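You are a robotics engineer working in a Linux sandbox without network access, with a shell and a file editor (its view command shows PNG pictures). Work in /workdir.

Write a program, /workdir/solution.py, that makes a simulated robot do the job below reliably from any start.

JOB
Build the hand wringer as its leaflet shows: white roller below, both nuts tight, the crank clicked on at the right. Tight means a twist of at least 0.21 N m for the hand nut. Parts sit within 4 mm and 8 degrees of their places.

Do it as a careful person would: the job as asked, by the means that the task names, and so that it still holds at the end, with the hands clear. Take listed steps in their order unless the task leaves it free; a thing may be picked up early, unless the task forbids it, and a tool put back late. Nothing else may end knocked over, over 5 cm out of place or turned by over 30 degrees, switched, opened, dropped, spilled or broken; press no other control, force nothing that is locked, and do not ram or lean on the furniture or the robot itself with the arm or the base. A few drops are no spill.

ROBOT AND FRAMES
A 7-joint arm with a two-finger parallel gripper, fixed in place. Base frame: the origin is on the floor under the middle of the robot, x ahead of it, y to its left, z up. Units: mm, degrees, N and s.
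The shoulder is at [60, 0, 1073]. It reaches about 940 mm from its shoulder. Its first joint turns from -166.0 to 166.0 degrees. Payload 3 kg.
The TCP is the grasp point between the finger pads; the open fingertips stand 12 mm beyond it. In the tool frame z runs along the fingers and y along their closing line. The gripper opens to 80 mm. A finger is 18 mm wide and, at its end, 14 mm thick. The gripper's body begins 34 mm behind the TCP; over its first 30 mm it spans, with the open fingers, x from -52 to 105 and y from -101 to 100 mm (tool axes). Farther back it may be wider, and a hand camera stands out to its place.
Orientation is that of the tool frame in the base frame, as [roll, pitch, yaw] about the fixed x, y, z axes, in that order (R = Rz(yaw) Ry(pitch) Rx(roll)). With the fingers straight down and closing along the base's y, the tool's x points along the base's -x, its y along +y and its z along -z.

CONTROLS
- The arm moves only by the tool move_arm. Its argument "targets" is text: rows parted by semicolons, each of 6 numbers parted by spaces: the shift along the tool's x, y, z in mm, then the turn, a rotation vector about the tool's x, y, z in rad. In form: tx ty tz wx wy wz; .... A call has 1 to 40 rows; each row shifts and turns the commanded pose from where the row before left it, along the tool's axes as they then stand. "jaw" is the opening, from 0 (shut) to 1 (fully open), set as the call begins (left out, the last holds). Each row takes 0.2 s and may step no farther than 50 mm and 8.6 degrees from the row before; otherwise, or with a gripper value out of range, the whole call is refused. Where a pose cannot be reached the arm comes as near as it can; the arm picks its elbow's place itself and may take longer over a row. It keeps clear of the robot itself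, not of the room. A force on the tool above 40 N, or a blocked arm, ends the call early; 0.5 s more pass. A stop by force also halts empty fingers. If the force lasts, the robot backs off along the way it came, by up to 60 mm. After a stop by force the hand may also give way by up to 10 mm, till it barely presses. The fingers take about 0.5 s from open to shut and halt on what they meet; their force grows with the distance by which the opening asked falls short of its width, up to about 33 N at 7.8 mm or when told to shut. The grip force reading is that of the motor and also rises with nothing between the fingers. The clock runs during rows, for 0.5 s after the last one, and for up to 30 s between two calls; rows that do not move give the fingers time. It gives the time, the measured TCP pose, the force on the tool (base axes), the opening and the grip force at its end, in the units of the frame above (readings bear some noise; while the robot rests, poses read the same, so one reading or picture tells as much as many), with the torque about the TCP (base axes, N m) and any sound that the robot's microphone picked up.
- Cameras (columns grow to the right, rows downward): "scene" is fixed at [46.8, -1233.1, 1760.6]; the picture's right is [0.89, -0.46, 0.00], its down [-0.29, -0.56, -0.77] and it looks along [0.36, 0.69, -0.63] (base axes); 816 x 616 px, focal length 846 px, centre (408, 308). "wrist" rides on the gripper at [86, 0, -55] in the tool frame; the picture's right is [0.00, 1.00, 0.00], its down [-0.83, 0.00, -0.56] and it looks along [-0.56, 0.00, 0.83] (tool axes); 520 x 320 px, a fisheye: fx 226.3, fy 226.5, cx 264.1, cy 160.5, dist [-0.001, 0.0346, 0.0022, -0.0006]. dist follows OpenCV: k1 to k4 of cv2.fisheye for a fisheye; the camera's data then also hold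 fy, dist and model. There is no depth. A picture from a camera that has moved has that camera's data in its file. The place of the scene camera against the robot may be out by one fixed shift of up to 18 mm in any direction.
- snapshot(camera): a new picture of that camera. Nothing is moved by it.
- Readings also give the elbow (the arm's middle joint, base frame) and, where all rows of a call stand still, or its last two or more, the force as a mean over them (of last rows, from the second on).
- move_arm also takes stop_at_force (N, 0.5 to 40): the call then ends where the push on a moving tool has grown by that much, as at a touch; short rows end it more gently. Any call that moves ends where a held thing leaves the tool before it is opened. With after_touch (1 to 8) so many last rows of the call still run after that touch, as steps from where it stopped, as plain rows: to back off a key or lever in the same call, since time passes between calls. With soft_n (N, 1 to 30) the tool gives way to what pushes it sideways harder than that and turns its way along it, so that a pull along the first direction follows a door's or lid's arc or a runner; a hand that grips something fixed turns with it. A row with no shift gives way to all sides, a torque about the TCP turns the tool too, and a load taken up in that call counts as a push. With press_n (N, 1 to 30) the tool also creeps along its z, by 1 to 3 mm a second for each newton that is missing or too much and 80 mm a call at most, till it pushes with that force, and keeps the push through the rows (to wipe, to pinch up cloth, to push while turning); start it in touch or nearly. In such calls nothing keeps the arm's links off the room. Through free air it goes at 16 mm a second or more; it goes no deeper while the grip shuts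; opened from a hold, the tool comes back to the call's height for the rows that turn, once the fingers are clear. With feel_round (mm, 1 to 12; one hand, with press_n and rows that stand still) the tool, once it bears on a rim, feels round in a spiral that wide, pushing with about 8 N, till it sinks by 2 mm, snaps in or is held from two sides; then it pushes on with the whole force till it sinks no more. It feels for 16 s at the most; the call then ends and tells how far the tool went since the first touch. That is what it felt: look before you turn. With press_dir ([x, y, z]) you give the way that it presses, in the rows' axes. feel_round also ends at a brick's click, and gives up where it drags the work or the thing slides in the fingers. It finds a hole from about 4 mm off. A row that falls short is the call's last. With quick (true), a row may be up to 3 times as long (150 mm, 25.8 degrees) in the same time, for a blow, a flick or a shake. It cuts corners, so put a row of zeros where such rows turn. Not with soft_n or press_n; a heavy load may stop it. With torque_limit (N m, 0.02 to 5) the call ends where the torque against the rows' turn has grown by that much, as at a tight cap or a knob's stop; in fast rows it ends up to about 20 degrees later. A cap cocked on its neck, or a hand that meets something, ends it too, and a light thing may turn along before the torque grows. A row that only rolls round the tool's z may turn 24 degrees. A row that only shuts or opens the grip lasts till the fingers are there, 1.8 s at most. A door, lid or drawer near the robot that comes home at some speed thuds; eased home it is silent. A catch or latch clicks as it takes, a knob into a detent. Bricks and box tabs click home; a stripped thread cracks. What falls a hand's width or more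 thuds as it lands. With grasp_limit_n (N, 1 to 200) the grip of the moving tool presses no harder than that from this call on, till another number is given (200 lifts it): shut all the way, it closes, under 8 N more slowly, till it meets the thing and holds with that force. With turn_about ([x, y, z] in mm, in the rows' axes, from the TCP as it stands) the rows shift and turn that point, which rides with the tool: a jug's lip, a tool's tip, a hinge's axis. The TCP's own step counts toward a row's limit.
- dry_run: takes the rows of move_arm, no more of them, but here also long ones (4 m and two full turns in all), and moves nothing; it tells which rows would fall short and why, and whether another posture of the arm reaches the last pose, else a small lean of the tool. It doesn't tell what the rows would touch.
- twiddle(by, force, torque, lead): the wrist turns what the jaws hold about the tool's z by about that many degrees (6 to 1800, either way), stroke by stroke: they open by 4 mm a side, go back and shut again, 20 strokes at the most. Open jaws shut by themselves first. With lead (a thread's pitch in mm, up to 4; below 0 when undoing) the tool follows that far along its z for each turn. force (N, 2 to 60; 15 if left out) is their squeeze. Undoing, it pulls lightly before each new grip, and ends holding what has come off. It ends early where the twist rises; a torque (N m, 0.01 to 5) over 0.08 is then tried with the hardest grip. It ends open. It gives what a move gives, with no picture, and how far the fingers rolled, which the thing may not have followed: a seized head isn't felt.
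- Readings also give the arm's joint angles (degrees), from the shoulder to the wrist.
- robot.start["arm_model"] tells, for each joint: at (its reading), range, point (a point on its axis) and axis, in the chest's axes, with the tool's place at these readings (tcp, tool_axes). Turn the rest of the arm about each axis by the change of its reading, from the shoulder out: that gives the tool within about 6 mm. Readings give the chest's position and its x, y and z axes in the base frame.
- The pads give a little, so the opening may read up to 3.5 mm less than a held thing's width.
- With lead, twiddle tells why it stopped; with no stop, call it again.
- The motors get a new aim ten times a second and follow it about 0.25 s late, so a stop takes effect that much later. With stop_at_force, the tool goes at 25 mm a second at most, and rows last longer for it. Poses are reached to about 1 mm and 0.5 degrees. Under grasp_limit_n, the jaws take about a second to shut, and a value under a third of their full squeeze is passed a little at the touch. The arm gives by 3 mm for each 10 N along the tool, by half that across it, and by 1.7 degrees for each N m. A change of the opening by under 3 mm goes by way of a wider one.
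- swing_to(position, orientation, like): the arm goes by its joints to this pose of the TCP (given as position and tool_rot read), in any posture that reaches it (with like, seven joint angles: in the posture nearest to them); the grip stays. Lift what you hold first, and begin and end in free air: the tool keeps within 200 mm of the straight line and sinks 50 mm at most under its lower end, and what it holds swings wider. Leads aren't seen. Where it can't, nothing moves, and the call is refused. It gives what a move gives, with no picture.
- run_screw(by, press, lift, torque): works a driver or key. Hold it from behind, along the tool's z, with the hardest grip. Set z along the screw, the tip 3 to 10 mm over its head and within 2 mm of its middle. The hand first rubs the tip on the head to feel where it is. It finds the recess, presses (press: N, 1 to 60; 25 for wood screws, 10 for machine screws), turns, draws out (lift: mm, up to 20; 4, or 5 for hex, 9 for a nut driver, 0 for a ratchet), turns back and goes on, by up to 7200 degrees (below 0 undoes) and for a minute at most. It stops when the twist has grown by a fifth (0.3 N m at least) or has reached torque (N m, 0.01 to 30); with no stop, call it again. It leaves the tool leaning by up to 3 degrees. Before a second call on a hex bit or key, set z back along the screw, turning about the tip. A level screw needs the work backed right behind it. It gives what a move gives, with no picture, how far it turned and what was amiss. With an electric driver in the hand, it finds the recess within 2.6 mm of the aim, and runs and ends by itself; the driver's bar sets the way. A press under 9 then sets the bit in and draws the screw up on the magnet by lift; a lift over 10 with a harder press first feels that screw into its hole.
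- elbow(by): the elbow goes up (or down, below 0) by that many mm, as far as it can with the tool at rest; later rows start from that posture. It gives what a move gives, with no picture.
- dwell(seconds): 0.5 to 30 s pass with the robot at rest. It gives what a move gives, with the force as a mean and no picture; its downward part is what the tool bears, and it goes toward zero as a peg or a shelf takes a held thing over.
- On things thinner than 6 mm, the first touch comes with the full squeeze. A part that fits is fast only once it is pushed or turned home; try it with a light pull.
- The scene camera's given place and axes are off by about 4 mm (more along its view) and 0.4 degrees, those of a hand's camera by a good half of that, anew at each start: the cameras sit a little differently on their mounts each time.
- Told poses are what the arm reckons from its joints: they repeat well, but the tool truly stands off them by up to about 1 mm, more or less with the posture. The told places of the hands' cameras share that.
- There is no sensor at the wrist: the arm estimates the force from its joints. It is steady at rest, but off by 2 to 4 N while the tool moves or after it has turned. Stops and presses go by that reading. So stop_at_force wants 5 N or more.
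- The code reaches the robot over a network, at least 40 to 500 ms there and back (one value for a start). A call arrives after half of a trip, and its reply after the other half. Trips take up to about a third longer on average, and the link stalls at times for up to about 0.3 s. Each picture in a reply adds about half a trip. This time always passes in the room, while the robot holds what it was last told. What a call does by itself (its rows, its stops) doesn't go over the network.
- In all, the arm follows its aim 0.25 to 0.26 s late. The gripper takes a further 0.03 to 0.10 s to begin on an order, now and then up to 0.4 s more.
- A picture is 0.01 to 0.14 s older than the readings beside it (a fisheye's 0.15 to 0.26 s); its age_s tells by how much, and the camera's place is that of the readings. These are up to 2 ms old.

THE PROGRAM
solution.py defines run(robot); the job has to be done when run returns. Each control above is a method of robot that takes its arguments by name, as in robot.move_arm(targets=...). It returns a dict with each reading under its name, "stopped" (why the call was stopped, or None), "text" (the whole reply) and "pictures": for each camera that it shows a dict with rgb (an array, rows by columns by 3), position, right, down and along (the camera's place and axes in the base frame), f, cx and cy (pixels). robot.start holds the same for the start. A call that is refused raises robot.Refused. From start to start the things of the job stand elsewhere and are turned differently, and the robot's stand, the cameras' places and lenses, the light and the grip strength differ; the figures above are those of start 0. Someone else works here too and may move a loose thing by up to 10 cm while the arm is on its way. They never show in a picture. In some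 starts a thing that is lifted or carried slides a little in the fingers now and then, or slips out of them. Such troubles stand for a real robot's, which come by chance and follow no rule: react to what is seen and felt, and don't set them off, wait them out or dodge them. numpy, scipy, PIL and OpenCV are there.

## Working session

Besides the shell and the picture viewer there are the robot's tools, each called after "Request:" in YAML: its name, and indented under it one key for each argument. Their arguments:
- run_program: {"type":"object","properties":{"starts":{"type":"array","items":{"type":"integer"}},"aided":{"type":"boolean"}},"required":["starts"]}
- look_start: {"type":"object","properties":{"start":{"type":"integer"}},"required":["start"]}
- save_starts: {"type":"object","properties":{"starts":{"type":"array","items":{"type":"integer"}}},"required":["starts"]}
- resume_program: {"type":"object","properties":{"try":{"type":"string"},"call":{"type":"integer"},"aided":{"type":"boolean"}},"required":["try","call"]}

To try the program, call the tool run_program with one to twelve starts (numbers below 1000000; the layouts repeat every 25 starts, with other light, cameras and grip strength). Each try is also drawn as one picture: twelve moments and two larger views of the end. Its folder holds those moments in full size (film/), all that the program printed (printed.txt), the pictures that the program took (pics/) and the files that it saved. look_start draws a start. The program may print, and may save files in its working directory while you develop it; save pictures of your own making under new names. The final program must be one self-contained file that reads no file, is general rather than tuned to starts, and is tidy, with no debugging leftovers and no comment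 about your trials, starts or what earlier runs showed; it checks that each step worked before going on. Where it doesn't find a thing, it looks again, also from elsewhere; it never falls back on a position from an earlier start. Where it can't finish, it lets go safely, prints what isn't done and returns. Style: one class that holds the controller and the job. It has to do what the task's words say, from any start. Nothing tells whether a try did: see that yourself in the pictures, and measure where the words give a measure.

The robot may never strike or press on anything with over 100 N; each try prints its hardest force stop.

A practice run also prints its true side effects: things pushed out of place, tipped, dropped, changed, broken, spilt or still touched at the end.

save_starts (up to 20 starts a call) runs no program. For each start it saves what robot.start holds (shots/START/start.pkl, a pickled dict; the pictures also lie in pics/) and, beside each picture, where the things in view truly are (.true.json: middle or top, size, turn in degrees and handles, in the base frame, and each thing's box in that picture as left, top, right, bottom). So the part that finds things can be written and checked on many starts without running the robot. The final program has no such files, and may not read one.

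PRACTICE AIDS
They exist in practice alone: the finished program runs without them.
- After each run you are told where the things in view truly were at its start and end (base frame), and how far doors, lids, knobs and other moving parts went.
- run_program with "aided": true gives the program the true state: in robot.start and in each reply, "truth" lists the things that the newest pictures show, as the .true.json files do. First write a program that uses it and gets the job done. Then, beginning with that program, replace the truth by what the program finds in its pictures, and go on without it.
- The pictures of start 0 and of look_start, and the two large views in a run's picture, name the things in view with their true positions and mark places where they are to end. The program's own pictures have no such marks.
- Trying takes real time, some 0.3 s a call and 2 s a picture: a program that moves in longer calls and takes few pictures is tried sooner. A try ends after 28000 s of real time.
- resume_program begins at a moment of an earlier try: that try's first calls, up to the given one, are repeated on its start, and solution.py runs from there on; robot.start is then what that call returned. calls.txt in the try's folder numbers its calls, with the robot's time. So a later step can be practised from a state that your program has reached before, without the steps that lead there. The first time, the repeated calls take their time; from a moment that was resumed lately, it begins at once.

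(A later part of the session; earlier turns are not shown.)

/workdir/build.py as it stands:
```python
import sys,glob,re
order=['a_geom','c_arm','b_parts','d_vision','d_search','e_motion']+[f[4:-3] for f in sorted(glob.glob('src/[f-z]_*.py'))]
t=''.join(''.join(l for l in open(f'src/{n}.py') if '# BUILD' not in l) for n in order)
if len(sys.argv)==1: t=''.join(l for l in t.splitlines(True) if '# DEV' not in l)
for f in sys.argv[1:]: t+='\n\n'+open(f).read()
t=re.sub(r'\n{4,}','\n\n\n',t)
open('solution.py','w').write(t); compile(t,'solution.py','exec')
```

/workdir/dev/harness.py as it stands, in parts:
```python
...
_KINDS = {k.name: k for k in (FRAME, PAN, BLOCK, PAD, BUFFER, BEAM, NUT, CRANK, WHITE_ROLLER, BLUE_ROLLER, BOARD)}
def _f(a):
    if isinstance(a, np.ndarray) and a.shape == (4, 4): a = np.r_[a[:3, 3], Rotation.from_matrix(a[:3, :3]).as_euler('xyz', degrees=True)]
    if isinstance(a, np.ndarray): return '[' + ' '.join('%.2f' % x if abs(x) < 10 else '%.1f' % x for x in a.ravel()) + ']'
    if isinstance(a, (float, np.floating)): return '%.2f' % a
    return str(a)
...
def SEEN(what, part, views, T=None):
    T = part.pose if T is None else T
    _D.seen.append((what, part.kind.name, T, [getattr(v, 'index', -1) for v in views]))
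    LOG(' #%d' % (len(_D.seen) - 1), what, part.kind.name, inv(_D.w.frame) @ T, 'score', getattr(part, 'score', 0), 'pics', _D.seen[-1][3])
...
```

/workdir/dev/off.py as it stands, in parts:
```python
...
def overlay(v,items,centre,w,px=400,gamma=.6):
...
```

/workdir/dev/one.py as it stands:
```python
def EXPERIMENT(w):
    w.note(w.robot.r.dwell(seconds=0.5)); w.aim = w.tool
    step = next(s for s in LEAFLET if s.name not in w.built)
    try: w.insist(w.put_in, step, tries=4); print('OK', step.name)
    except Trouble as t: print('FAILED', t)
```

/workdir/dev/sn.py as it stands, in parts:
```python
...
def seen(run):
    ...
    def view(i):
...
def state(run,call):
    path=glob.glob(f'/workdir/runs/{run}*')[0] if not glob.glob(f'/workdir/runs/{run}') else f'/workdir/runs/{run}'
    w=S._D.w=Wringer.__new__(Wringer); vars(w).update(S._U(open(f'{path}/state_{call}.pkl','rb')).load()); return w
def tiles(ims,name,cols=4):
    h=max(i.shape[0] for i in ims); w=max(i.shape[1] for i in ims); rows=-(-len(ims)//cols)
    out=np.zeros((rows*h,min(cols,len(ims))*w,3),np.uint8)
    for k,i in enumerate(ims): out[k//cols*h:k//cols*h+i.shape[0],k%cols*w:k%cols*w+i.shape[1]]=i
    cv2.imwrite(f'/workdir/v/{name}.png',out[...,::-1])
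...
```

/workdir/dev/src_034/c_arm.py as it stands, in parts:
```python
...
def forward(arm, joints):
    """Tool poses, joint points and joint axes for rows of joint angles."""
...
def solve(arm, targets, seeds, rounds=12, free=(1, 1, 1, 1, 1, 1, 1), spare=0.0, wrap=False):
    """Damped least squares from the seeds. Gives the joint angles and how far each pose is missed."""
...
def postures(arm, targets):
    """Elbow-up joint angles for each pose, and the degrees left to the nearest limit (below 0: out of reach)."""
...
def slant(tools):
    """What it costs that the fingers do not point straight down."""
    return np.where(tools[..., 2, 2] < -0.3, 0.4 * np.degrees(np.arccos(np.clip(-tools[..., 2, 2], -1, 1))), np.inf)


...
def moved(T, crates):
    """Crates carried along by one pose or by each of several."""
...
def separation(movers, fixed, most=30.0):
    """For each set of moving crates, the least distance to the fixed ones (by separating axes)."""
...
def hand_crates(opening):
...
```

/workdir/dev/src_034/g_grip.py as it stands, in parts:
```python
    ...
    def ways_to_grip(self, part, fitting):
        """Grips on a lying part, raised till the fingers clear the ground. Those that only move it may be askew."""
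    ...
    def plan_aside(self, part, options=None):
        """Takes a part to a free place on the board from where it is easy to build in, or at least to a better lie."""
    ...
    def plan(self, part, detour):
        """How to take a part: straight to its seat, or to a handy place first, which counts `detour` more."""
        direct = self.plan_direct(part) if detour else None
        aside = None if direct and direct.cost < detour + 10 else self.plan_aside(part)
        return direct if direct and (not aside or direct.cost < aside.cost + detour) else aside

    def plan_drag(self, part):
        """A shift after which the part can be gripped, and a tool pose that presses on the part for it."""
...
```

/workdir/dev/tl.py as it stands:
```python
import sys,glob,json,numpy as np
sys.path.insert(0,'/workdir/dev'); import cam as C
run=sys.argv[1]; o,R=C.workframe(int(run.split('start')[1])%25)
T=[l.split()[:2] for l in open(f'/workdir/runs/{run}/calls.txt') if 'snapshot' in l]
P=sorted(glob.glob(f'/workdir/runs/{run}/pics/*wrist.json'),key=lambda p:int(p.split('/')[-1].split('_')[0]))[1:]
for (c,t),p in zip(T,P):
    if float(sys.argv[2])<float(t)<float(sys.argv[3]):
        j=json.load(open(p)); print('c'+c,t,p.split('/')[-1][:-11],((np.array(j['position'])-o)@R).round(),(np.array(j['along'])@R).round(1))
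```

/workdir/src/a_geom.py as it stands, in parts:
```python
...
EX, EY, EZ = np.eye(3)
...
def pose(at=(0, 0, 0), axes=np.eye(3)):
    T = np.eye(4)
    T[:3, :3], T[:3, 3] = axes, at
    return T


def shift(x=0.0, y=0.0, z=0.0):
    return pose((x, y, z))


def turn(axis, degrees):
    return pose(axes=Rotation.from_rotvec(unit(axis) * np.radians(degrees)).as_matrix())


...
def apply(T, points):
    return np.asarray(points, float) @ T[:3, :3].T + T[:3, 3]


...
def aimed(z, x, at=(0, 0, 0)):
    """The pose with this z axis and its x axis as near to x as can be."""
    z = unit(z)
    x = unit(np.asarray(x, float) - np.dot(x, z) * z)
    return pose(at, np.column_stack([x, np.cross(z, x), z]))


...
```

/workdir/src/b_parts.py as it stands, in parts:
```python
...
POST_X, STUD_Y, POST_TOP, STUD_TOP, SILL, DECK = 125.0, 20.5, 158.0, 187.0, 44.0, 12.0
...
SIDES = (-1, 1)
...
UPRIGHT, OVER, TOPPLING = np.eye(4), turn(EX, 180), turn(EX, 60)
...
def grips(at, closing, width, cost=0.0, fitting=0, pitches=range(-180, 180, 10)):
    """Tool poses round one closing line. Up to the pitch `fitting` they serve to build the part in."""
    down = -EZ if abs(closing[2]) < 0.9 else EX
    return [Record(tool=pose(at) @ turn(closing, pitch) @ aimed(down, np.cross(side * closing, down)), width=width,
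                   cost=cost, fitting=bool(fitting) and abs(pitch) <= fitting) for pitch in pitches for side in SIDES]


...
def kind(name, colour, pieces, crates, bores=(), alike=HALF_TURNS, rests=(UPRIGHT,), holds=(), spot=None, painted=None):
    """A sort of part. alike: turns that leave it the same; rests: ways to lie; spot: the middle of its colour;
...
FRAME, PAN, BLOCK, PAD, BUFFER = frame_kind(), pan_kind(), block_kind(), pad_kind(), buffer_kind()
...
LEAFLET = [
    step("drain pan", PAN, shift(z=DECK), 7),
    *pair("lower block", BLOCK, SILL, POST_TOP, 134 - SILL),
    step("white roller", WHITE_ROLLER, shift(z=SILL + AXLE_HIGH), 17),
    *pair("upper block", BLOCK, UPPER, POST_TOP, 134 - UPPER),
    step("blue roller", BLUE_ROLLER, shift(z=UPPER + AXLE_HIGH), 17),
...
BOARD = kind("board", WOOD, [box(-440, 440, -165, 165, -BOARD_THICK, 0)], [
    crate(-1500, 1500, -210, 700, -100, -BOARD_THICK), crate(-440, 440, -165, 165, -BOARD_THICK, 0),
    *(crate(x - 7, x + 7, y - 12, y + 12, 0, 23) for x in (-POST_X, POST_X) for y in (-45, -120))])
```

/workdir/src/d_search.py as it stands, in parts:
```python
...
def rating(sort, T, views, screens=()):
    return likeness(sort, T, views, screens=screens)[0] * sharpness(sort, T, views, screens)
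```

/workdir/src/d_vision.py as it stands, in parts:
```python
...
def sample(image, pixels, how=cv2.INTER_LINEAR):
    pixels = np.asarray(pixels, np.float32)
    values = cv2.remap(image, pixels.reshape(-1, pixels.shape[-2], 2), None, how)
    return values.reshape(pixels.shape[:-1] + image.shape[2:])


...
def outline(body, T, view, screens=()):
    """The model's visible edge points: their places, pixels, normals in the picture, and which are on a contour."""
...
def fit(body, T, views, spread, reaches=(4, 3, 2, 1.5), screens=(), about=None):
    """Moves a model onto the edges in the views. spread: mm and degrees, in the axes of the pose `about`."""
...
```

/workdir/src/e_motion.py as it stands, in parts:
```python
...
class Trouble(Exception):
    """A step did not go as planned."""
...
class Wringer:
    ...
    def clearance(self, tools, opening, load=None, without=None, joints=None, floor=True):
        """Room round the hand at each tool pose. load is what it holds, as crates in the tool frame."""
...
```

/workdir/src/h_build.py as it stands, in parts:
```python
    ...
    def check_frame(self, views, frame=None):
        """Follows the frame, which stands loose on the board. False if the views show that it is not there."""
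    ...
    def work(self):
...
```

```bash
cd /workdir && grep -B3 -A1 "passed its limit" runs/037*/log.txt | cut -c1-250; python - <<'E'
import sys
sys.path.insert(0,'/workdir/dev'); from sub import sub
sub('d_search','''        readings.append(Record(kind=sort, pose=T, score=rating(sort, T, views, screens), tipped=True))
''','''        readings.append(Record(kind=sort, pose=T, score=rating(sort, T, views, screens) * (T[2, 2] > -0.3), tipped=True))
''')
E
python build.py dev/harness.py dev/one.py; cd dev; export OMP_NUM_THREADS=1 OPENBLAS_NUM_THREADS=1; cat > q.py <<'E'
from sn import *
w=state('035_start405',57); D=seen('037')
p=Record(kind=PAN,pose=D.seen[1][2],tipped=True,score=.3); w.loose.append(p)
o=w.ways_to_grip(p,False); print(len(PAN.grips),len(o))
pl=w.plan_aside(p,o); print(pl)
for x in o[:12]: print(x.cost,getattr(x,'strain',None),S._f(x.hold))
for a in (60,65,70,75,80):
  T=turn(EX,a); T=w.board@shift(300,0,-apply(T,PAN.body.corners)[:,2].min())@T
  print(a,[separation(moved((T@s@o[0].hold)[None],hand_crates(28.8)),moved(w.board,BOARD.crates[:2])) for s in PAN.alike])
E
python q.py
```

```text
   c105 t220 swing  [1.61 10.2 165.5] F [2.80 4.80 -3.39] w 0.00  
   c106 t222 move_  [1.57 10.4 75.2] F [2.30 6.10 -2.19] w 0.00  
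   c107 t224 move_ stop_at_force=6 [1.69 10.1 45.2] F [-0.20 -1.80 1.30] w 0.00 {'stopped': "stopped in row 9: the force on the tool changed by as much as was asked; the commanded pose now lies on the row's line, as far along as the tool got", 'stopp
   c108 t226 move_ press_n=10 press_dir=[-0.002, 0.0, 1.0] [16.6 12.0 45.4] F [0.50 -1.90 -1.00] w 0.00 {'stopped': 'stopped in row 6: the force on the tool passed its limit at 40 N (the readings are from after the stop); the commanded pose is now th
   c109 t227 move_  [15.1 12.4 84.6] F [-1.30 -0.70 0.10] w 0.00 {'stops so far': '1, the hardest at 40 N'} 
364 520
namespace(tool=array([[ -0.07,  -1.  ,   0.04, 268.64],
       [ -0.98,   0.07,   0.2 , 526.92],
       [ -0.2 ,  -0.02,  -0.98, 831.68],
       [  0.  ,   0.  ,   0.  ,   1.  ]]), skew=array([[1., 0., 0., 0.],
       [0., 1., 0., 0.],
       [0., 0., 1., 0.],
       [0., 0., 0., 1.]]), width=18.8, opening=36.8, cost=np.float64(202.98356693689857), hold=array([[ -0.94,   0.  ,   0.34, -40.  ],
       [  0.34,   0.  ,   0.94, -27.6 ],
       [ -0.  ,   1.  ,  -0.  ,   9.4 ],
       [  0.  ,   0.  ,   0.  ,   1.  ]]), strain=np.float64(4.0700659493976445), end=array([[  1.  ,  -0.  ,  -0.  , -68.98],
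       [  0.  ,   0.5 ,   0.87, 619.53],
       [ -0.  ,  -0.87,   0.5 , 766.76],
       [  0.  ,   0.  ,   0.  ,   1.  ]]), direct=False)
43.34905535124692 inf [0.00 -27.6 9.40 90.0 0.00 180.0]
43.34905535124692 inf [0.00 -27.6 9.40 -90.0 0.00 0.00]
44.734143877773874 inf [0.00 -27.6 9.40 90.0 0.00 160.0]
44.734143877773874 inf [0.00 -27.6 9.40 -90.0 -0.00 -20.0]
51.313405972941354 inf [0.00 -27.6 9.40 90.0 0.00 -160.0]
51.313405972941354 inf [0.00 -27.6 9.40 -90.0 0.00 20.0]
55.34905535124692 inf [0.00 -27.6 9.40 90.0 0.00 180.0]
55.34905535124692 inf [0.00 -27.6 9.40 -90.0 0.00 0.00]
56.734143877773874 inf [0.00 -27.6 9.40 90.0 0.00 160.0]
56.734143877773874 inf [0.00 -27.6 9.40 -90.0 -0.00 -20.0]
63.313405972941354 inf [0.00 -27.6 9.40 90.0 0.00 -160.0]
63.313405972941354 inf [0.00 -27.6 9.40 -90.0 0.00 20.0]
60 [array([-96.08]), array([27.66])]
65 [array([-90.58]), array([30.])]
70 [array([-85.45]), array([30.])]
75 [array([-79.58]), array([30.])]
80 [array([-70.1]), array([30.])]
```

```bash
cd /workdir/dev; export OMP_NUM_THREADS=1 OPENBLAS_NUM_THREADS=1; cat > gapcases.py <<'E'
from sn import *
def cases():
    for run,c,i in (('402',586,119),('404',125,32),('410',307,70),('415',52,18)):
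        D=seen('035_start'+run); w=state('035_start'+run,c); w.width=80
        p=Record(kind=S._KINDS[D.seen[i][1]],pose=D.seen[i][2],tipped=True,score=.3); w.loose.append(p)
        yield run,w,p
def move_frame(w,T):
    new=w.frame@T
    for b in w.built.values(): b.pose=new@inv(w.frame)@b.pose
    w.frame=new
E
cat > q.py <<'E'
from gapcases import *
for run,w,p in cases():
    m=apply(p.pose,p.kind.middle); print('==',run,p.kind.name,apply(inv(w.frame),m),'reach',np.linalg.norm((m-w.arm.points[1])[:2]).round())
    for dy in (0,-25,-20,-30):
        move_frame(w,shift(0,dy))
        top=np.r_[m[:2],apply(p.pose,p.kind.body.corners)[:,2].max()]
        G=list(itertools.product(range(0,360,10),range(-50,51,10),range(-30,31,10)))
        tools=np.array([pose(top)@pose(axes=w.frame[:3,:3])@turn(EZ,y)@aimed(-EZ,EX)@turn(EY,a)@turn(EX,r)@shift(z=-14) for y,a,r in G])
        room=w.clearance(tools,0,without=p); j,sp=postures(w.arm,tools); room2=np.where(sp>3,w.clearance(tools,0,without=p,joints=j),-99)
        o=w.ways_to_grip(p,False); T=np.array([x.tool for x in o]); r=np.array([w.clearance(x.tool,x.opening,without=p,floor=False)[0] for x in o])
        pl=w.plan_aside(p,o)
        print(dy,'press',(room>1).sum(),G[room.argmax()],room.max().round(),'arm',(room2>1).sum(),G[room2.argmax()],room2.max().round(),'| grips',len(o),(r>1).sum(),r.max().round(),'plan',pl and pl.cost)
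E
python q.py
```

```text
== 402 hand nut [-121.88  128.12   -4.04] reach 723.0
0 press 3 (250, -10, 10) 4.0 arm 0 (260, -10, 30) -3.0 | grips 2570 0 -3.0 plan None
-25 press 23 (240, -10, -10) 8.0 arm 0 (280, 0, 30) -0.0 | grips 2570 0 -3.0 plan None
-20 press 58 (240, -10, -20) 10.0 arm 5 (270, -10, 30) 5.0 | grips 2570 0 -1.0 plan None
-30 press 119 (100, 30, -10) 12.0 arm 14 (260, -10, 10) 8.0 | grips 2570 0 1.0 plan None
== 404 bearing block [126.12 100.74  -0.62] reach 788.0
0 press 18 (280, 0, -20) 10.0 arm 0 (270, 10, 30) -2.0 | grips 230 0 -2.0 plan None
-25 press 46 (280, -10, -20) 14.0 arm 3 (260, 0, 20) 4.0 | grips 230 1 4.0 plan None
-20 press 125 (280, -10, -20) 14.0 arm 12 (290, 10, 20) 10.0 | grips 230 4 6.0 plan None
-30 press 213 (280, -10, -10) 16.0 arm 25 (260, 0, 10) 12.0 | grips 230 14 10.0 plan None
== 410 bearing block [46.32 95.7   6.32] reach 651.0
0 press 29 (290, 20, 20) 10.0 arm 20 (290, 20, 20) 10.0 | grips 548 0 -0.0 plan None
-25 press 88 (90, 20, -20) 16.0 arm 52 (270, 10, 0) 13.0 | grips 548 8 4.0 plan 121.96167863860529
-20 press 205 (100, 20, -10) 22.0 arm 100 (70, 30, -20) 21.0 | grips 548 49 11.0 plan 59.82733739521782
-30 press 513 (260, 0, 0) 27.0 arm 245 (250, -10, 10) 26.0 | grips 548 109 25.0 plan 59.82733739521782
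== 415 drain pan [-129.6   112.26    3.26] reach 712.0
0 press 13 (280, -10, -20) 10.0 arm 2 (270, -10, -30) 5.0 | grips 552 10 7.0 plan 119.12459261277802
-25 press 46 (300, -10, 10) 13.0 arm 6 (280, -10, -20) 6.0 | grips 552 10 7.0 plan 119.12459261277819
-20 press 109 (310, -10, 20) 16.0 arm 30 (280, -10, -20) 11.0 | grips 552 10 7.0 plan 119.12459261277802
-30 press 233 (90, 30, 10) 20.0 arm 57 (270, -10, -20) 14.0 | grips 552 10 7.0 plan None
```

```bash
cd /workdir && python - <<'E'
import sys
sys.path.insert(0,'/workdir/dev'); from sub import sub
sub('e_motion','''    def route(self, goal):
''','''    def bends(self, ends):
        """Postures between two others that take a load round the front of the frame rather than across the work."""
        start, stop = apply(inv(self.frame), forward(self.arm, ends)[0][:, :3, 3])
        if not any(min(start[0], stop[0]) + 50 < s * POST_X < max(start[0], stop[0]) - 50 for s in SIDES):
            return []
        corners = np.array([(np.clip(x, -180, 180), -95, z) for x, _, z in (start, stop)])
        lengths = np.linalg.norm(np.diff([start, *corners, stop], axis=0), axis=1).cumsum()
        seeds = ends[0] + np.outer(lengths[:2] / lengths[1], ends[1] - ends[0])
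        tools = forward(self.arm, seeds)[0]
        tools[:, :3, 3] = apply(self.frame, corners)
        joints, miss = solve(self.arm, tools, seeds, 25, spare=4)
        return joints[miss < 10]

    def route(self, goal):
''','''            stops = [ends[0], *middle[tools[:, 2, 3] < height - 5], ends[1]]
''','''            low = tools[:, 2, 3] < height - 5
            stops = [ends[0], *middle[:1][low[:1]], *(self.bends(middle) if self.held else ()), *middle[1:][low[1:]], ends[1]]
''')
sub('g_grip','''                costs = option.cost + option.strain + extra + slant(tools)
''','''                costs = option.cost + option.strain + extra + slant(tools) + 2 - 2 * tools[:, :3, 0] @ option.tool[:3, 0]
''','''Record(hold=inv(self.held.in_hand), width''','''Record(tool=self.tool, hold=inv(self.held.in_hand), width''',
'''        raise Trouble(f"the {sort.name} cannot be got at where it lies")
''','''        return None
''','''        way, tool = self.plan_drag(part)
''','''        plan = self.plan_drag(part)
        if not plan:
            raise Trouble(f"the {part.kind.name} cannot be got at where it lies")
        way, tool = plan
''','''            if plan and (plan.cost < 110 or not part.kind.long or part.kind.rolls):
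''','''            slides_well = part.kind.long and not part.kind.rolls and part.pose[2, 2] > 0.97
            if plan and not (plan.cost > 110 and slides_well and self.plan_drag(part)):
''')
E
python build.py dev/harness.py dev/one.py; echo /workdir/runs/035_start405/state_57.pkl > resume.txt
```

```text
(no output)
```

Request:
resume_program:
  try: "035_start405"
  call: 57
  aided: true

```text
start 405: the program ran to its end; ended at 297 s after 84 calls; force stops 0; side effects: none; picture: runs/038_start405/film.png
truly, at the start (base frame, mm): drain pan middle [30.0, 609.0, 752.0], turned 0.0 degrees; bearing block middle [-40.0, 366.0, 762.0], turned 86.0 degrees; bearing block middle [-16.0, 547.0, 762.0], turned 27.0 degrees; bearing block middle [37.0, 539.0, 762.0], turned -9.0 degrees; bearing block middle [15.0, 343.0, 762.0], turned 129.0 degrees; pressure pad middle [138.0, 462.0, 755.0], turned 56.0 degrees; buffer middle [15.0, 705.0, 740.0], turned -38.0 degrees; pressure pad middle [-121.0, 365.0, 751.0], turned -46.0 degrees; buffer middle [75.0, 679.0, 740.0], turned 57.0 degrees; drive roller middle [343.0, 454.0, 765.0], turned 90.0 degrees; top roller middle [330.0, 379.0, 765.0], turned 90.0 degrees; top beam middle [786.0, 476.0, 748.0], turned 168.0 degrees; hand nut middle [514.0, 587.0, 750.0], turned -24.0 degrees; hand nut middle [633.0, 629.0, 750.0], turned 21.0 degrees; crank middle [553.0, 512.0, 771.0], turned -124.0 degrees
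truly, at the end (base frame, mm): drain pan middle [330.0, 582.0, 766.0], turned -179.0 degrees; bearing block middle [-40.0, 366.0, 762.0], turned 86.0 degrees; bearing block middle [-16.0, 547.0, 762.0], turned 27.0 degrees; bearing block middle [37.0, 539.0, 762.0], turned -9.0 degrees; bearing block middle [15.0, 343.0, 762.0], turned 129.0 degrees; pressure pad middle [138.0, 462.0, 755.0], turned 57.0 degrees; buffer middle [15.0, 705.0, 740.0], turned -38.0 degrees; pressure pad middle [-122.0, 365.0, 751.0], turned -46.0 degrees; drive roller middle [343.0, 454.0, 765.0], turned 90.0 degrees; top roller middle [330.0, 379.0, 765.0], turned 90.0 degrees; top beam middle [786.0, 476.0, 748.0], turned 168.0 degrees; hand nut middle [514.0, 587.0, 750.0], turned -24.0 degrees; hand nut middle [633.0, 629.0, 750.0], turned 21.0 degrees; crank middle [553.0, 512.0, 771.0], turned -124.0 degrees; wringer frame middle [330.0, 581.0, 835.0], turned 1.0 degrees; wringer board middle [330.0, 499.0, 747.0], turned 0.0 degrees
OK drain pan
```

```bash
cd /workdir && ./lh 038 "#|plan|slide|TROUB|offset|collect|drag|other|Error" 200 | head -40;  echo /workdir/runs/035_start415/state_52.pkl > resume.txt
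```

```text
collect drain pan 1 [0.09 0.36]
 #0 found drain pan [-48.1 -21.8 56.5 -90.6 9.56 85.8] score 0.36 pics [1, 0]
 #1 kept drain pan [-47.9 -22.0 55.5 -90.9 9.06 85.5] score 0.33 pics [2, 3]
plan 210.32 grip [-40.0 -27.6 9.40 90.0 0.00 160.0] skew [0.00 0.00 0.00] open 36.80 direct False change 1.46 0.65
 #2 held drain pan [-47.6 -25.2 101.1 -91.0 8.33 85.7] score 0.34 pics [4]
   slide [1.36 -0.06 -0.10 -0.02 -0.81 -0.03] [0.34 0.33 0.10 0.20] truth off [-0.68 0.82 0.78]
 #3 held drain pan [-400.0 35.6 63.5 -60.0 0.01 -0.12] score 0.33 pics [5]
   slide [0.79 -0.07 -0.26 -0.02 -0.08 -0.09] [0.33 0.29 0.22 0.16] truth off [-1.06 0.63 0.83]
collect drain pan 1 [0.23 0.05 0.06 0.04 0.01 0.06 0.21]
 #4 found drain pan [-399.2 20.3 0.19 0.02 -0.05 -0.04] score 0.23 pics [7, 6]
 #5 kept drain pan [-398.7 20.1 -0.37 0.05 0.05 0.12] score 0.18 pics [8, 9]
plan 5.06 grip [0.00 0.00 17.0 180.0 0.00 0.00] skew [0.00 0.00 0.00] open 74 direct True change 0.79 0.19
 #6 held drain pan [-398.4 19.7 45.8 -0.21 0.52 -0.13] score 0.06 pics [10]
   slide [0.03 0.03 -0.56 -0.01 -0.29 0.10] [0.06 0.06 0.06 0.05] truth off [-0.42 -0.79 1.12]
 #7 held drain pan [0.29 -0.51 31.6 -0.19 0.93 -0.09] score 0.16 pics [11]
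   slide [0.08 0.03 -0.33 -0.01 -0.83 0.06] [0.16 0.18 0.11 0.07] truth off [-0.15 -0.93 0.62]
 #8 frame frame [0.00 0.08 -0.21 0.00 0.00 0.03] score 0.00 L531 pics [11]
offset [-0.27 -0.40 8.15]
offset [-1.57 0.01 1.34]
offset [-1.57 0.01 1.34]
 #9 held drain pan [-1.63 -0.26 12.8 0.12 -0.20 0.52] score 0.19 pics [12]
   slide [-0.06 0.03 0.63 -0.01 0.61 0.15] [0.19 0.19 0.12 0.06] truth off [1.99 -0.72 -1.15]
offset [0.27 -2.82 0.71]
 #10 frame frame [-0.18 -0.53 0.03 -0.00 0.00 -0.01] score 0.13 L694 pics [13]
 #11 built drain pan [0.45 -0.64 12.1 0.15 0.88 0.65] score 0.18 pics [13]
 #12 frame frame [0.02 -0.12 0.01 -0.00 -0.00 0.07] score 0.17 L2621 pics [13, 14]
 #13 built drain pan [0.63 -0.36 12.4 0.23 0.61 0.59] score 0.20 pics [13, 14]
```

Request:
resume_program:
  try: "035_start415"
  call: 52
  aided: true

```text
start 415: the program ran to its end; ended at 313 s after 78 calls; force stops 0; side effects: none; picture: runs/039_start415/film.png
truly, at the start (base frame, mm): drain pan middle [452.0, 480.0, 752.0], turned -45.0 degrees; bearing block middle [221.0, 482.0, 750.0], turned 60.0 degrees; bearing block middle [305.0, 569.0, 742.0], turned 66.0 degrees; bearing block middle [349.0, 205.0, 762.0], turned -93.0 degrees; bearing block middle [549.0, 515.0, 750.0], turned -130.0 degrees; pressure pad middle [382.0, 420.0, 755.0], turned -147.0 degrees; buffer middle [416.0, 282.0, 752.0], turned -27.0 degrees; pressure pad middle [162.0, 427.0, 742.0], turned -23.0 degrees; buffer middle [329.0, 515.0, 752.0], turned 152.0 degrees; drive roller middle [564.0, 149.0, 765.0], turned 45.0 degrees; top roller middle [501.0, 105.0, 765.0], turned 45.0 degrees; top beam middle [808.0, -150.0, 749.0], turned -41.0 degrees; hand nut middle [851.0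, 130.0, 750.0], turned -29.0 degrees; hand nut middle [857.0, 3.0, 750.0], turned -38.0 degrees; crank middle [800.0, 41.0, 771.0], turned -95.0 degrees
truly, at the end (base frame, mm): drain pan middle [635.0, 402.0, 748.0], turned -39.0 degrees; bearing block middle [221.0, 482.0, 750.0], turned 60.0 degrees; bearing block middle [305.0, 569.0, 742.0], turned 66.0 degrees; bearing block middle [349.0, 205.0, 762.0], turned -93.0 degrees; bearing block middle [549.0, 515.0, 750.0], turned -130.0 degrees; pressure pad middle [382.0, 420.0, 755.0], turned -147.0 degrees; buffer middle [416.0, 282.0, 752.0], turned -27.0 degrees; pressure pad middle [162.0, 427.0, 742.0], turned -23.0 degrees; buffer middle [329.0, 515.0, 752.0], turned 152.0 degrees; drive roller middle [564.0, 149.0, 765.0], turned 45.0 degrees; top roller middle [501.0, 105.0, 765.0], turned 45.0 degrees; top beam middle [808.0, -150.0, 749.0], turned -41.0 degrees; hand nut middle [851.0, 130.0, 750.0], turned -29.0 degrees; hand nut middle [857.0, 3.0, 750.0], turned -38.0 degrees; crank middle [800.0, 41.0, 771.0], turned -95.0 degrees; wringer leaflet middle [830.0, 423.0, 863.0], turned -39.0 degrees
Trying again: the drain pan cannot be got at where it lies.
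Trying again: the drain pan cannot be got at where it lies.
Trying again: the drain pan cannot be got at where it lies.
FAILED the drain pan cannot be got at where it lies
```

```bash
cd /workdir && ./lh 039 "#|plan|slide|TROUB|offset|collect|drag|other|Error" 200 | head -40
```

```text
collect drain pan 1 [0.19 0.16 0.11]
collect drain pan 1 [0.27 0.20]
 #0 found drain pan [-130.3 110.5 -4.76 -10.8 1.04 4.93] score 0.27 pics [2, 3]
 #1 kept drain pan [-130.3 110.2 -5.06 -11.4 1.06 4.90] score 0.27 pics [4, 5]
plan None
drag drain pan [19.2 -16.0 0.00] [-204.2 106.1 11.9 -179.9 -30.0 24.9]
collect drain pan 1 [0.27 0.24]
 #2 found drain pan [-116.1 102.0 -8.78 -0.03 -0.00 5.89] score 0.27 pics [6, 7]
 #3 kept drain pan [-114.5 101.8 -8.30 -0.02 0.06 6.18] score 0.18 pics [8, 9]
 #4 fresh drain pan [-112.8 97.5 -3.56 -14.0 1.44 6.06] score 0.31 pics [8, 9]
plan None
TROUBLE the drain pan cannot be got at where it lies
 #5 kept drain pan [-113.9 97.1 -4.24 -14.5 1.47 6.10] score 0.28 pics [10, 11]
plan None
TROUBLE the drain pan cannot be got at where it lies
 #6 kept drain pan [-114.2 97.0 -3.90 -14.7 0.87 5.99] score 0.29 pics [12, 13]
plan None
TROUBLE the drain pan cannot be got at where it lies
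 #7 kept drain pan [-113.9 97.1 -3.81 -14.6 1.25 6.04] score 0.29 pics [14, 15]
plan None
TROUBLE the drain pan cannot be got at where it lies
```

```bash
cd /workdir && python - <<'E'
import sys
sys.path.insert(0,'/workdir/dev'); from sub import sub
sub('b_parts','''    holds = [grip for x in range(-80, 81, 20) for grip in grips((x, 0, 17), EY, 56, abs(x), fitting=30 * (abs(x) < 50))]
''','''    holds = [grip for x in (-92, *range(-80, 81, 20), 92)
             for grip in grips((x, 0, 17), EY, 56, abs(x), fitting=30 * (abs(x) < 50))]
''','''    return [Record(tool=aimed(-s * EY, g * EX, (x, s * y, thick / 2)) @ turn(EY, pitch), width=thick, cost=40 + abs(x), fitting=False)
''','''    return [Record(tool=aimed(-s * EY, g * EX, (x, s * y, thick / 2)) @ turn(EY, pitch), width=thick,
                   cost=40 + abs(x), fitting=False)
''')
sub('h_build','''        frame = fit(FRAME.body, frame, views, (1.5, 1.5, 0.3, 0.02, 0.02, 0.2), (4, 3, 2, 1.5), screens, frame)
        SEEN("frame", Record(kind=FRAME, pose=frame, score=f"{rating(FRAME, frame, views, screens):.2f} L{shown:.0f}"), views)  # DEV
        score = rating(FRAME, frame, views, screens)
''','''        readings = [fit(FRAME.body, frame, views, (mm, mm, 0.3, 0.02, 0.02, degrees), reaches, screens, frame)
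                    for mm, degrees, reaches in ((1.5, 0.2, (4, 3, 2, 1.5)), (4, 1, (10, 8, 6, 4, 3, 2, 1.5)))]
        scores = [rating(FRAME, reading, views, screens) for reading in readings]
        nudged = int(scores[1] > max(0.3, 1.3 * scores[0]))
        frame, score = readings[nudged], scores[nudged]
        SEEN("frame", Record(kind=FRAME, pose=frame, score=f"{score:.2f} L{shown:.0f}" + nudged * " NUDGED"), views)  # DEV
''','if not self.check_frame(views) and turned:','if not self.check_frame(views) and turned is not None:')
E
python build.py dev/harness.py; cd dev; export OMP_NUM_THREADS=1 OPENBLAS_NUM_THREADS=1; cat > q.py <<'E'
from sn import *
D=seen('038')
for idx in ((13,),(13,14)):
    w=state('035_start405',57); w.built={'drain pan':Record(kind=PAN,pose=w.frame@LEAFLET[0].seat)}; f=w.frame
    print(w.check_frame([D.view(i) for i in idx]),S._f(inv(f)@w.frame))
tiles([D.pics[i]['pic']['rgb'] for i in (8,9,13,14)],'sn',2)
E
python q.py
```

```text
 #0 frame frame [-1.97 -2.83 -0.06 0.00 0.00 1.38] score 0.42 L694 NUDGED pics [13]
True [-1.97 -2.83 -0.06 0.00 0.00 1.38]
 #1 frame frame [0.31 -2.83 -0.17 0.00 0.00 1.35] score 0.48 L2621 NUDGED pics [13, 14]
True [0.31 -2.83 -0.17 0.00 0.00 1.35]
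```

View /workdir/v/sn.png

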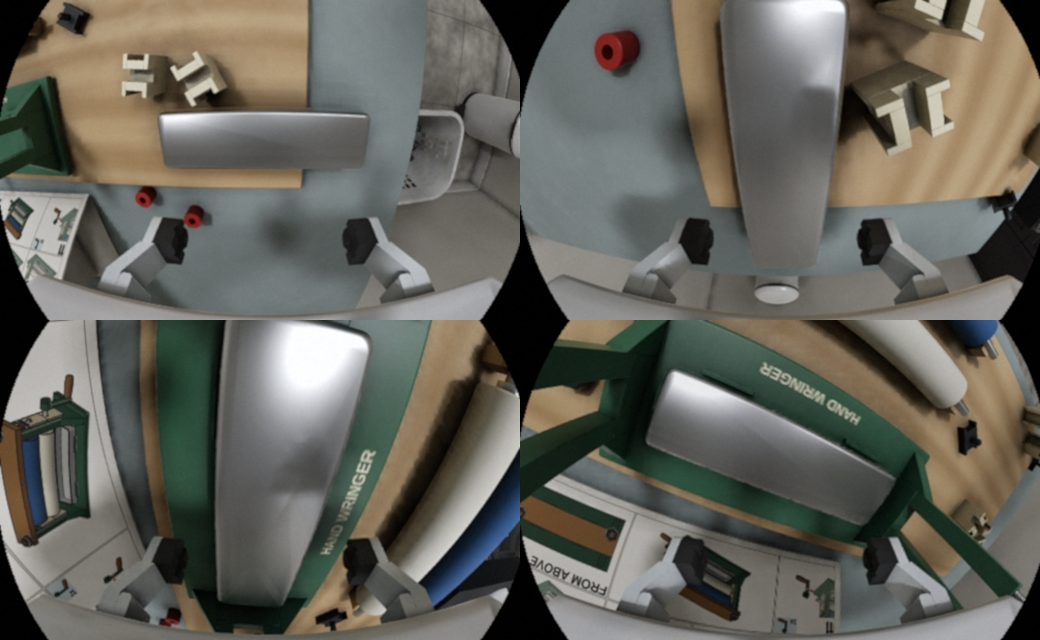

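```bash
cd /workdir/dev; export OMP_NUM_THREADS=1 OPENBLAS_NUM_THREADS=1; cat > q.py <<'E'
from sn import *
F=pose(PAN.spot)@OVER@pose(-PAN.spot)
def hollow(T,v):
    # edge agreement on the inner floor edges, for the side that faces the camera
    up=apply(inv(T),v.eye[:3,3])[2]>9.4
    T=T if up else T@F
    l=outline(PAN.body,T,v); q=apply(inv(T),l.points); m=(abs(q[:,2]-2)<.1)
    if m.sum()<5: return up,0,0
    u,w=l.normals[m].T
    px=l.pixels[m][:,None]+np.arange(-4,4.1,1)[:,None]*l.normals[m][:,None]
    a=(sample(v.grain,px)*np.c_[u*u-w*w,2*u*w][:,None]).sum(2).max(1)
    return int(up),round(float(a@l.lengths[m]/l.lengths[m].sum()),2),int(l.lengths[m].sum())
ims=[]
for run in sorted(glob.glob('/workdir/runs/03[3589]_*')+glob.glob('/workdir/runs/024_*')):
    D=seen(run.split('/')[-1]); out=[]
    for what,kind,T,idx in D.seen:
        if kind=='drain pan' and what in('kept','built') or kind=='drain pan' and what=='found' and '038' in run:
            vs=[D.view(i) for i in idx]
            out.append(f"{what} {rating(PAN,T,vs):.2f}/{rating(PAN,T@F,vs):.2f} "+' '.join(str(hollow(T,v)) for v in vs))
            if '038' in run and abs(T[2,2])<.5: ims+=[overlay(v,[],apply(T,PAN.middle),300,300) for v in vs]
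    print(run[-12:],' | '.join(out))
tiles(ims,'sn',4)
E
python q.py
```

```text
024_start100 kept 0.43/0.36 (1, 0.92, 273) (1, 0.92, 645) | built 0.33/0.52 (1, 0.91, 669)
024_start105 kept 0.41/0.36 (1, 0.92, 273) (1, 0.9, 542) | built 0.38/0.45 (1, 0.87, 599) | built 0.31/0.35 (1, 0.84, 584) (1, 0.9, 323)
024_start109 kept 0.46/0.53 (1, 0.91, 273) (1, 0.94, 668) | built 0.36/0.56 (1, 0.93, 681)
024_start116 kept 0.38/0.31 (1, 0.92, 273) (1, 0.92, 649) | built 0.38/0.54 (1, 0.9, 688)
024_start124 kept 0.43/0.47 (1, 0.93, 274) (1, 0.92, 565) | built 0.40/0.60 (1, 0.9, 611)
/024_start29 kept 0.39/0.36 (1, 0.9, 273) (1, 0.92, 532) | built 0.44/0.64 (1, 0.88, 565)
033_start205 kept 0.43/0.43 (1, 0.92, 273) (1, 0.91, 532) | built 0.26/0.53 (1, 0.84, 556)
033_start206 kept 0.35/0.33 (1, 0.94, 284) (1, 0.91, 273) | kept 0.35/0.39 (1, 0.87, 274) (1, 0.95, 655) | built 0.39/0.38 (1, 0.9, 684)
033_start207 kept 0.28/0.26 (1, 0.92, 273) (1, 0.9, 560) | built 0.32/0.51 (1, 0.85, 623)
033_start209 kept 0.40/0.50 (1, 0.9, 274) (1, 0.92, 656) | built 0.41/0.56 (1, 0.93, 672) | built 0.37/0.40 (1, 0.9, 664) (1, 0.91, 337)
033_start212 kept 0.34/0.35 (1, 0.96, 465) (1, 0.94, 628) | built 0.41/0.49 (1, 0.87, 646) | built 0.39/0.45 (1, 0.92, 667) (1, 0.91, 324)
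033_start214 kept 0.41/0.39 (1, 0.91, 273) (1, 0.92, 584) | built 0.36/0.38 (1, 0.72, 680) | built 0.31/0.31 (1, 0.87, 583) (1, 0.93, 288)
033_start217 kept 0.37/0.38 (1, 0.97, 476) (1, 0.92, 662) | built 0.28/0.37 (1, 0.86, 579)
033_start222 kept 0.41/0.46 (1, 0.93, 284) (1, 0.91, 551) | built 0.37/0.53 (1, 0.87, 675) | built 0.35/0.41 (1, 0.86, 705) (1, 0.86, 322)
035_start402 kept 0.41/0.37 (1, 0.92, 274) (1, 0.92, 561) | kept 0.44/0.45 (1, 0.92, 270) (1, 0.89, 594) (1, 0.87, 573) | built 0.42/0.66 (1, 0.96, 467)
035_start404 kept 0.37/0.36 (1, 0.91, 274) (1, 0.91, 621) | built 0.34/0.44 (1, 0.9, 668)
035_start405 kept 0.45/0.44 (1, 0.91, 272) (1, 0.92, 533)
035_start410 kept 0.43/0.44 (1, 0.91, 271) (1, 0.93, 638) | kept 0.20/0.14 (1, 0.92, 275) (1, 0.85, 645) | kept 0.40/0.45 (1, 0.92, 278) (1, 0.91, 641) (1, 0.92, 639) | built 0.39/0.58 (1, 0.89, 680)
035_start415 kept 0.40/0.42 (1, 0.91, 273) (1, 0.92, 649) | kept 0.26/0.36 (1, 0.13, 261) (1, 0.81, 474) | kept 0.27/0.29 (1, 0.14, 261) (1, 0.81, 473) | kept 0.34/0.16 (1, 0.81, 473) (1, 0.81, 475) | kept 0.30/0.25 (1, 0.85, 471) (1, 0.74, 275) | kept 0.30/0.26 (1, 0.69, 287) (1, 0.62, 286) | kept 0.26/0.28 (1, 0.57, 281) (1, 0.64, 284) | kept 0.27/0.25 (1, 0.73, 484) (1, 0.4, 240) | kept 0.30/0.38 (1, 0.76, 474) (1, 0.15, 263) | kept 0.26/0.28 (1, 0.2, 272) (1, 0.82, 434)
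035_start418 kept 0.37/0.45 (1, 0.89, 285) (1, 0.86, 585) | built 0.36/0.51 (1, 0.88, 699)
035_start420 kept 0.40/0.38 (1, 0.93, 274) (1, 0.92, 556) | kept 0.28/0.37 (1, 0.66, 284) (1, 0.46, 275) | kept 0.19/0.25 (1, 0.43, 272) (1, 0.53, 548) | kept 0.24/0.21 (1, 0.81, 274) (1, 0.62, 560) (1, 0.72, 561) | built 0.28/0.64 (1, 0.24, 561)
035_start423 kept 0.38/0.37 (1, 0.91, 274) (1, 0.93, 648) | built 0.40/0.61 (1, 0.96, 563)
038_start405 found 0.42/0.36 (np.False_, 0, 0) (np.True_, 0, 0) | kept 0.33/0.32 (1, 0.93, 182) (np.False_, 0, 0) | found 0.23/0.34 (1, 0.84, 472) (1, 0.49, 271) | kept 0.18/0.27 (1, 0.19, 273) (1, 0.2, 590) | built 0.18/0.33 (1, 0.5, 650) | built 0.20/0.29 (1, 0.51, 644) (1, 0.28, 328)
039_start415 kept 0.27/0.29 (1, 0.15, 260) (1, 0.81, 472) | kept 0.18/0.17 (1, 0.21, 276) (1, 0.48, 270) | kept 0.28/0.38 (1, 0.16, 261) (1, 0.08, 259) | kept 0.29/0.39 (1, 0.06, 260) (1, 0.16, 262) | kept 0.29/0.39 (1, 0.16, 263) (1, 0.1, 260)
```

View /workdir/v/sn.png

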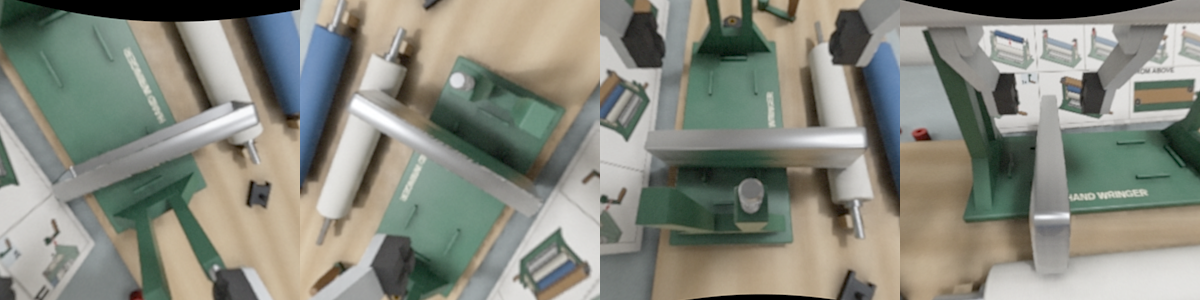

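```bash
cd /workdir/dev; export OMP_NUM_THREADS=1 OPENBLAS_NUM_THREADS=1; python tl.py 034_start316 90 190; grep -l "drain pan slipped" ../runs/*/printed.txt; cat > q.py <<'E'
from sn import *
ims=[]
for run in ('033_start214','033_start205','035_start420','039'):
    D=seen(run); S_=[s for s in D.seen if s[1]=='drain pan' and s[0] in('kept','built')]
    for what,kind,T,idx in ([s for s in S_ if s[0]=='kept'][-1:]+[s for s in S_ if s[0]=='built'][:1]):
        ims.append(D.pics[idx[-1]]['pic']['rgb'][:,110:410])
tiles(ims,'sn',4)
E
python q.py
```

```text
c40 95.7 051 [-416.  -53.  209.] [-0.   0.4 -0.9]
c44 102.2 056 [-336.   26.  117.] [-0.5 -0.1 -0.8]
c51 112.8 065 [-365.   42.  295.] [-0.2 -0.1 -1. ]
c54 116.6 068 [-361.   45.  210.] [-0.3 -0.2 -0.9]
c60 128.2 075 [-500.   -1.  116.] [ 0.6  0.1 -0.8]
c64 133.9 080 [-500.   -4.  116.] [ 0.6  0.1 -0.8]
c70 143.2 087 [-87.  -1. 102.] [ 0.6  0.  -0.8]
c77 153.8 096 [-85.  -2. 126.] [ 0.6  0.  -0.8]
c84 162.4 104 [-257. -135.  165.] [ 0.4  0.2 -0.9]
c92 175.4 113 [-119.  -80.  126.] [-0.5 -0.1 -0.8]
c96 181.7 118 [-119.  -81.  126.] [-0.5 -0.1 -0.8]
../runs/022_start109/printed.txt
../runs/034_start316/printed.txt
```

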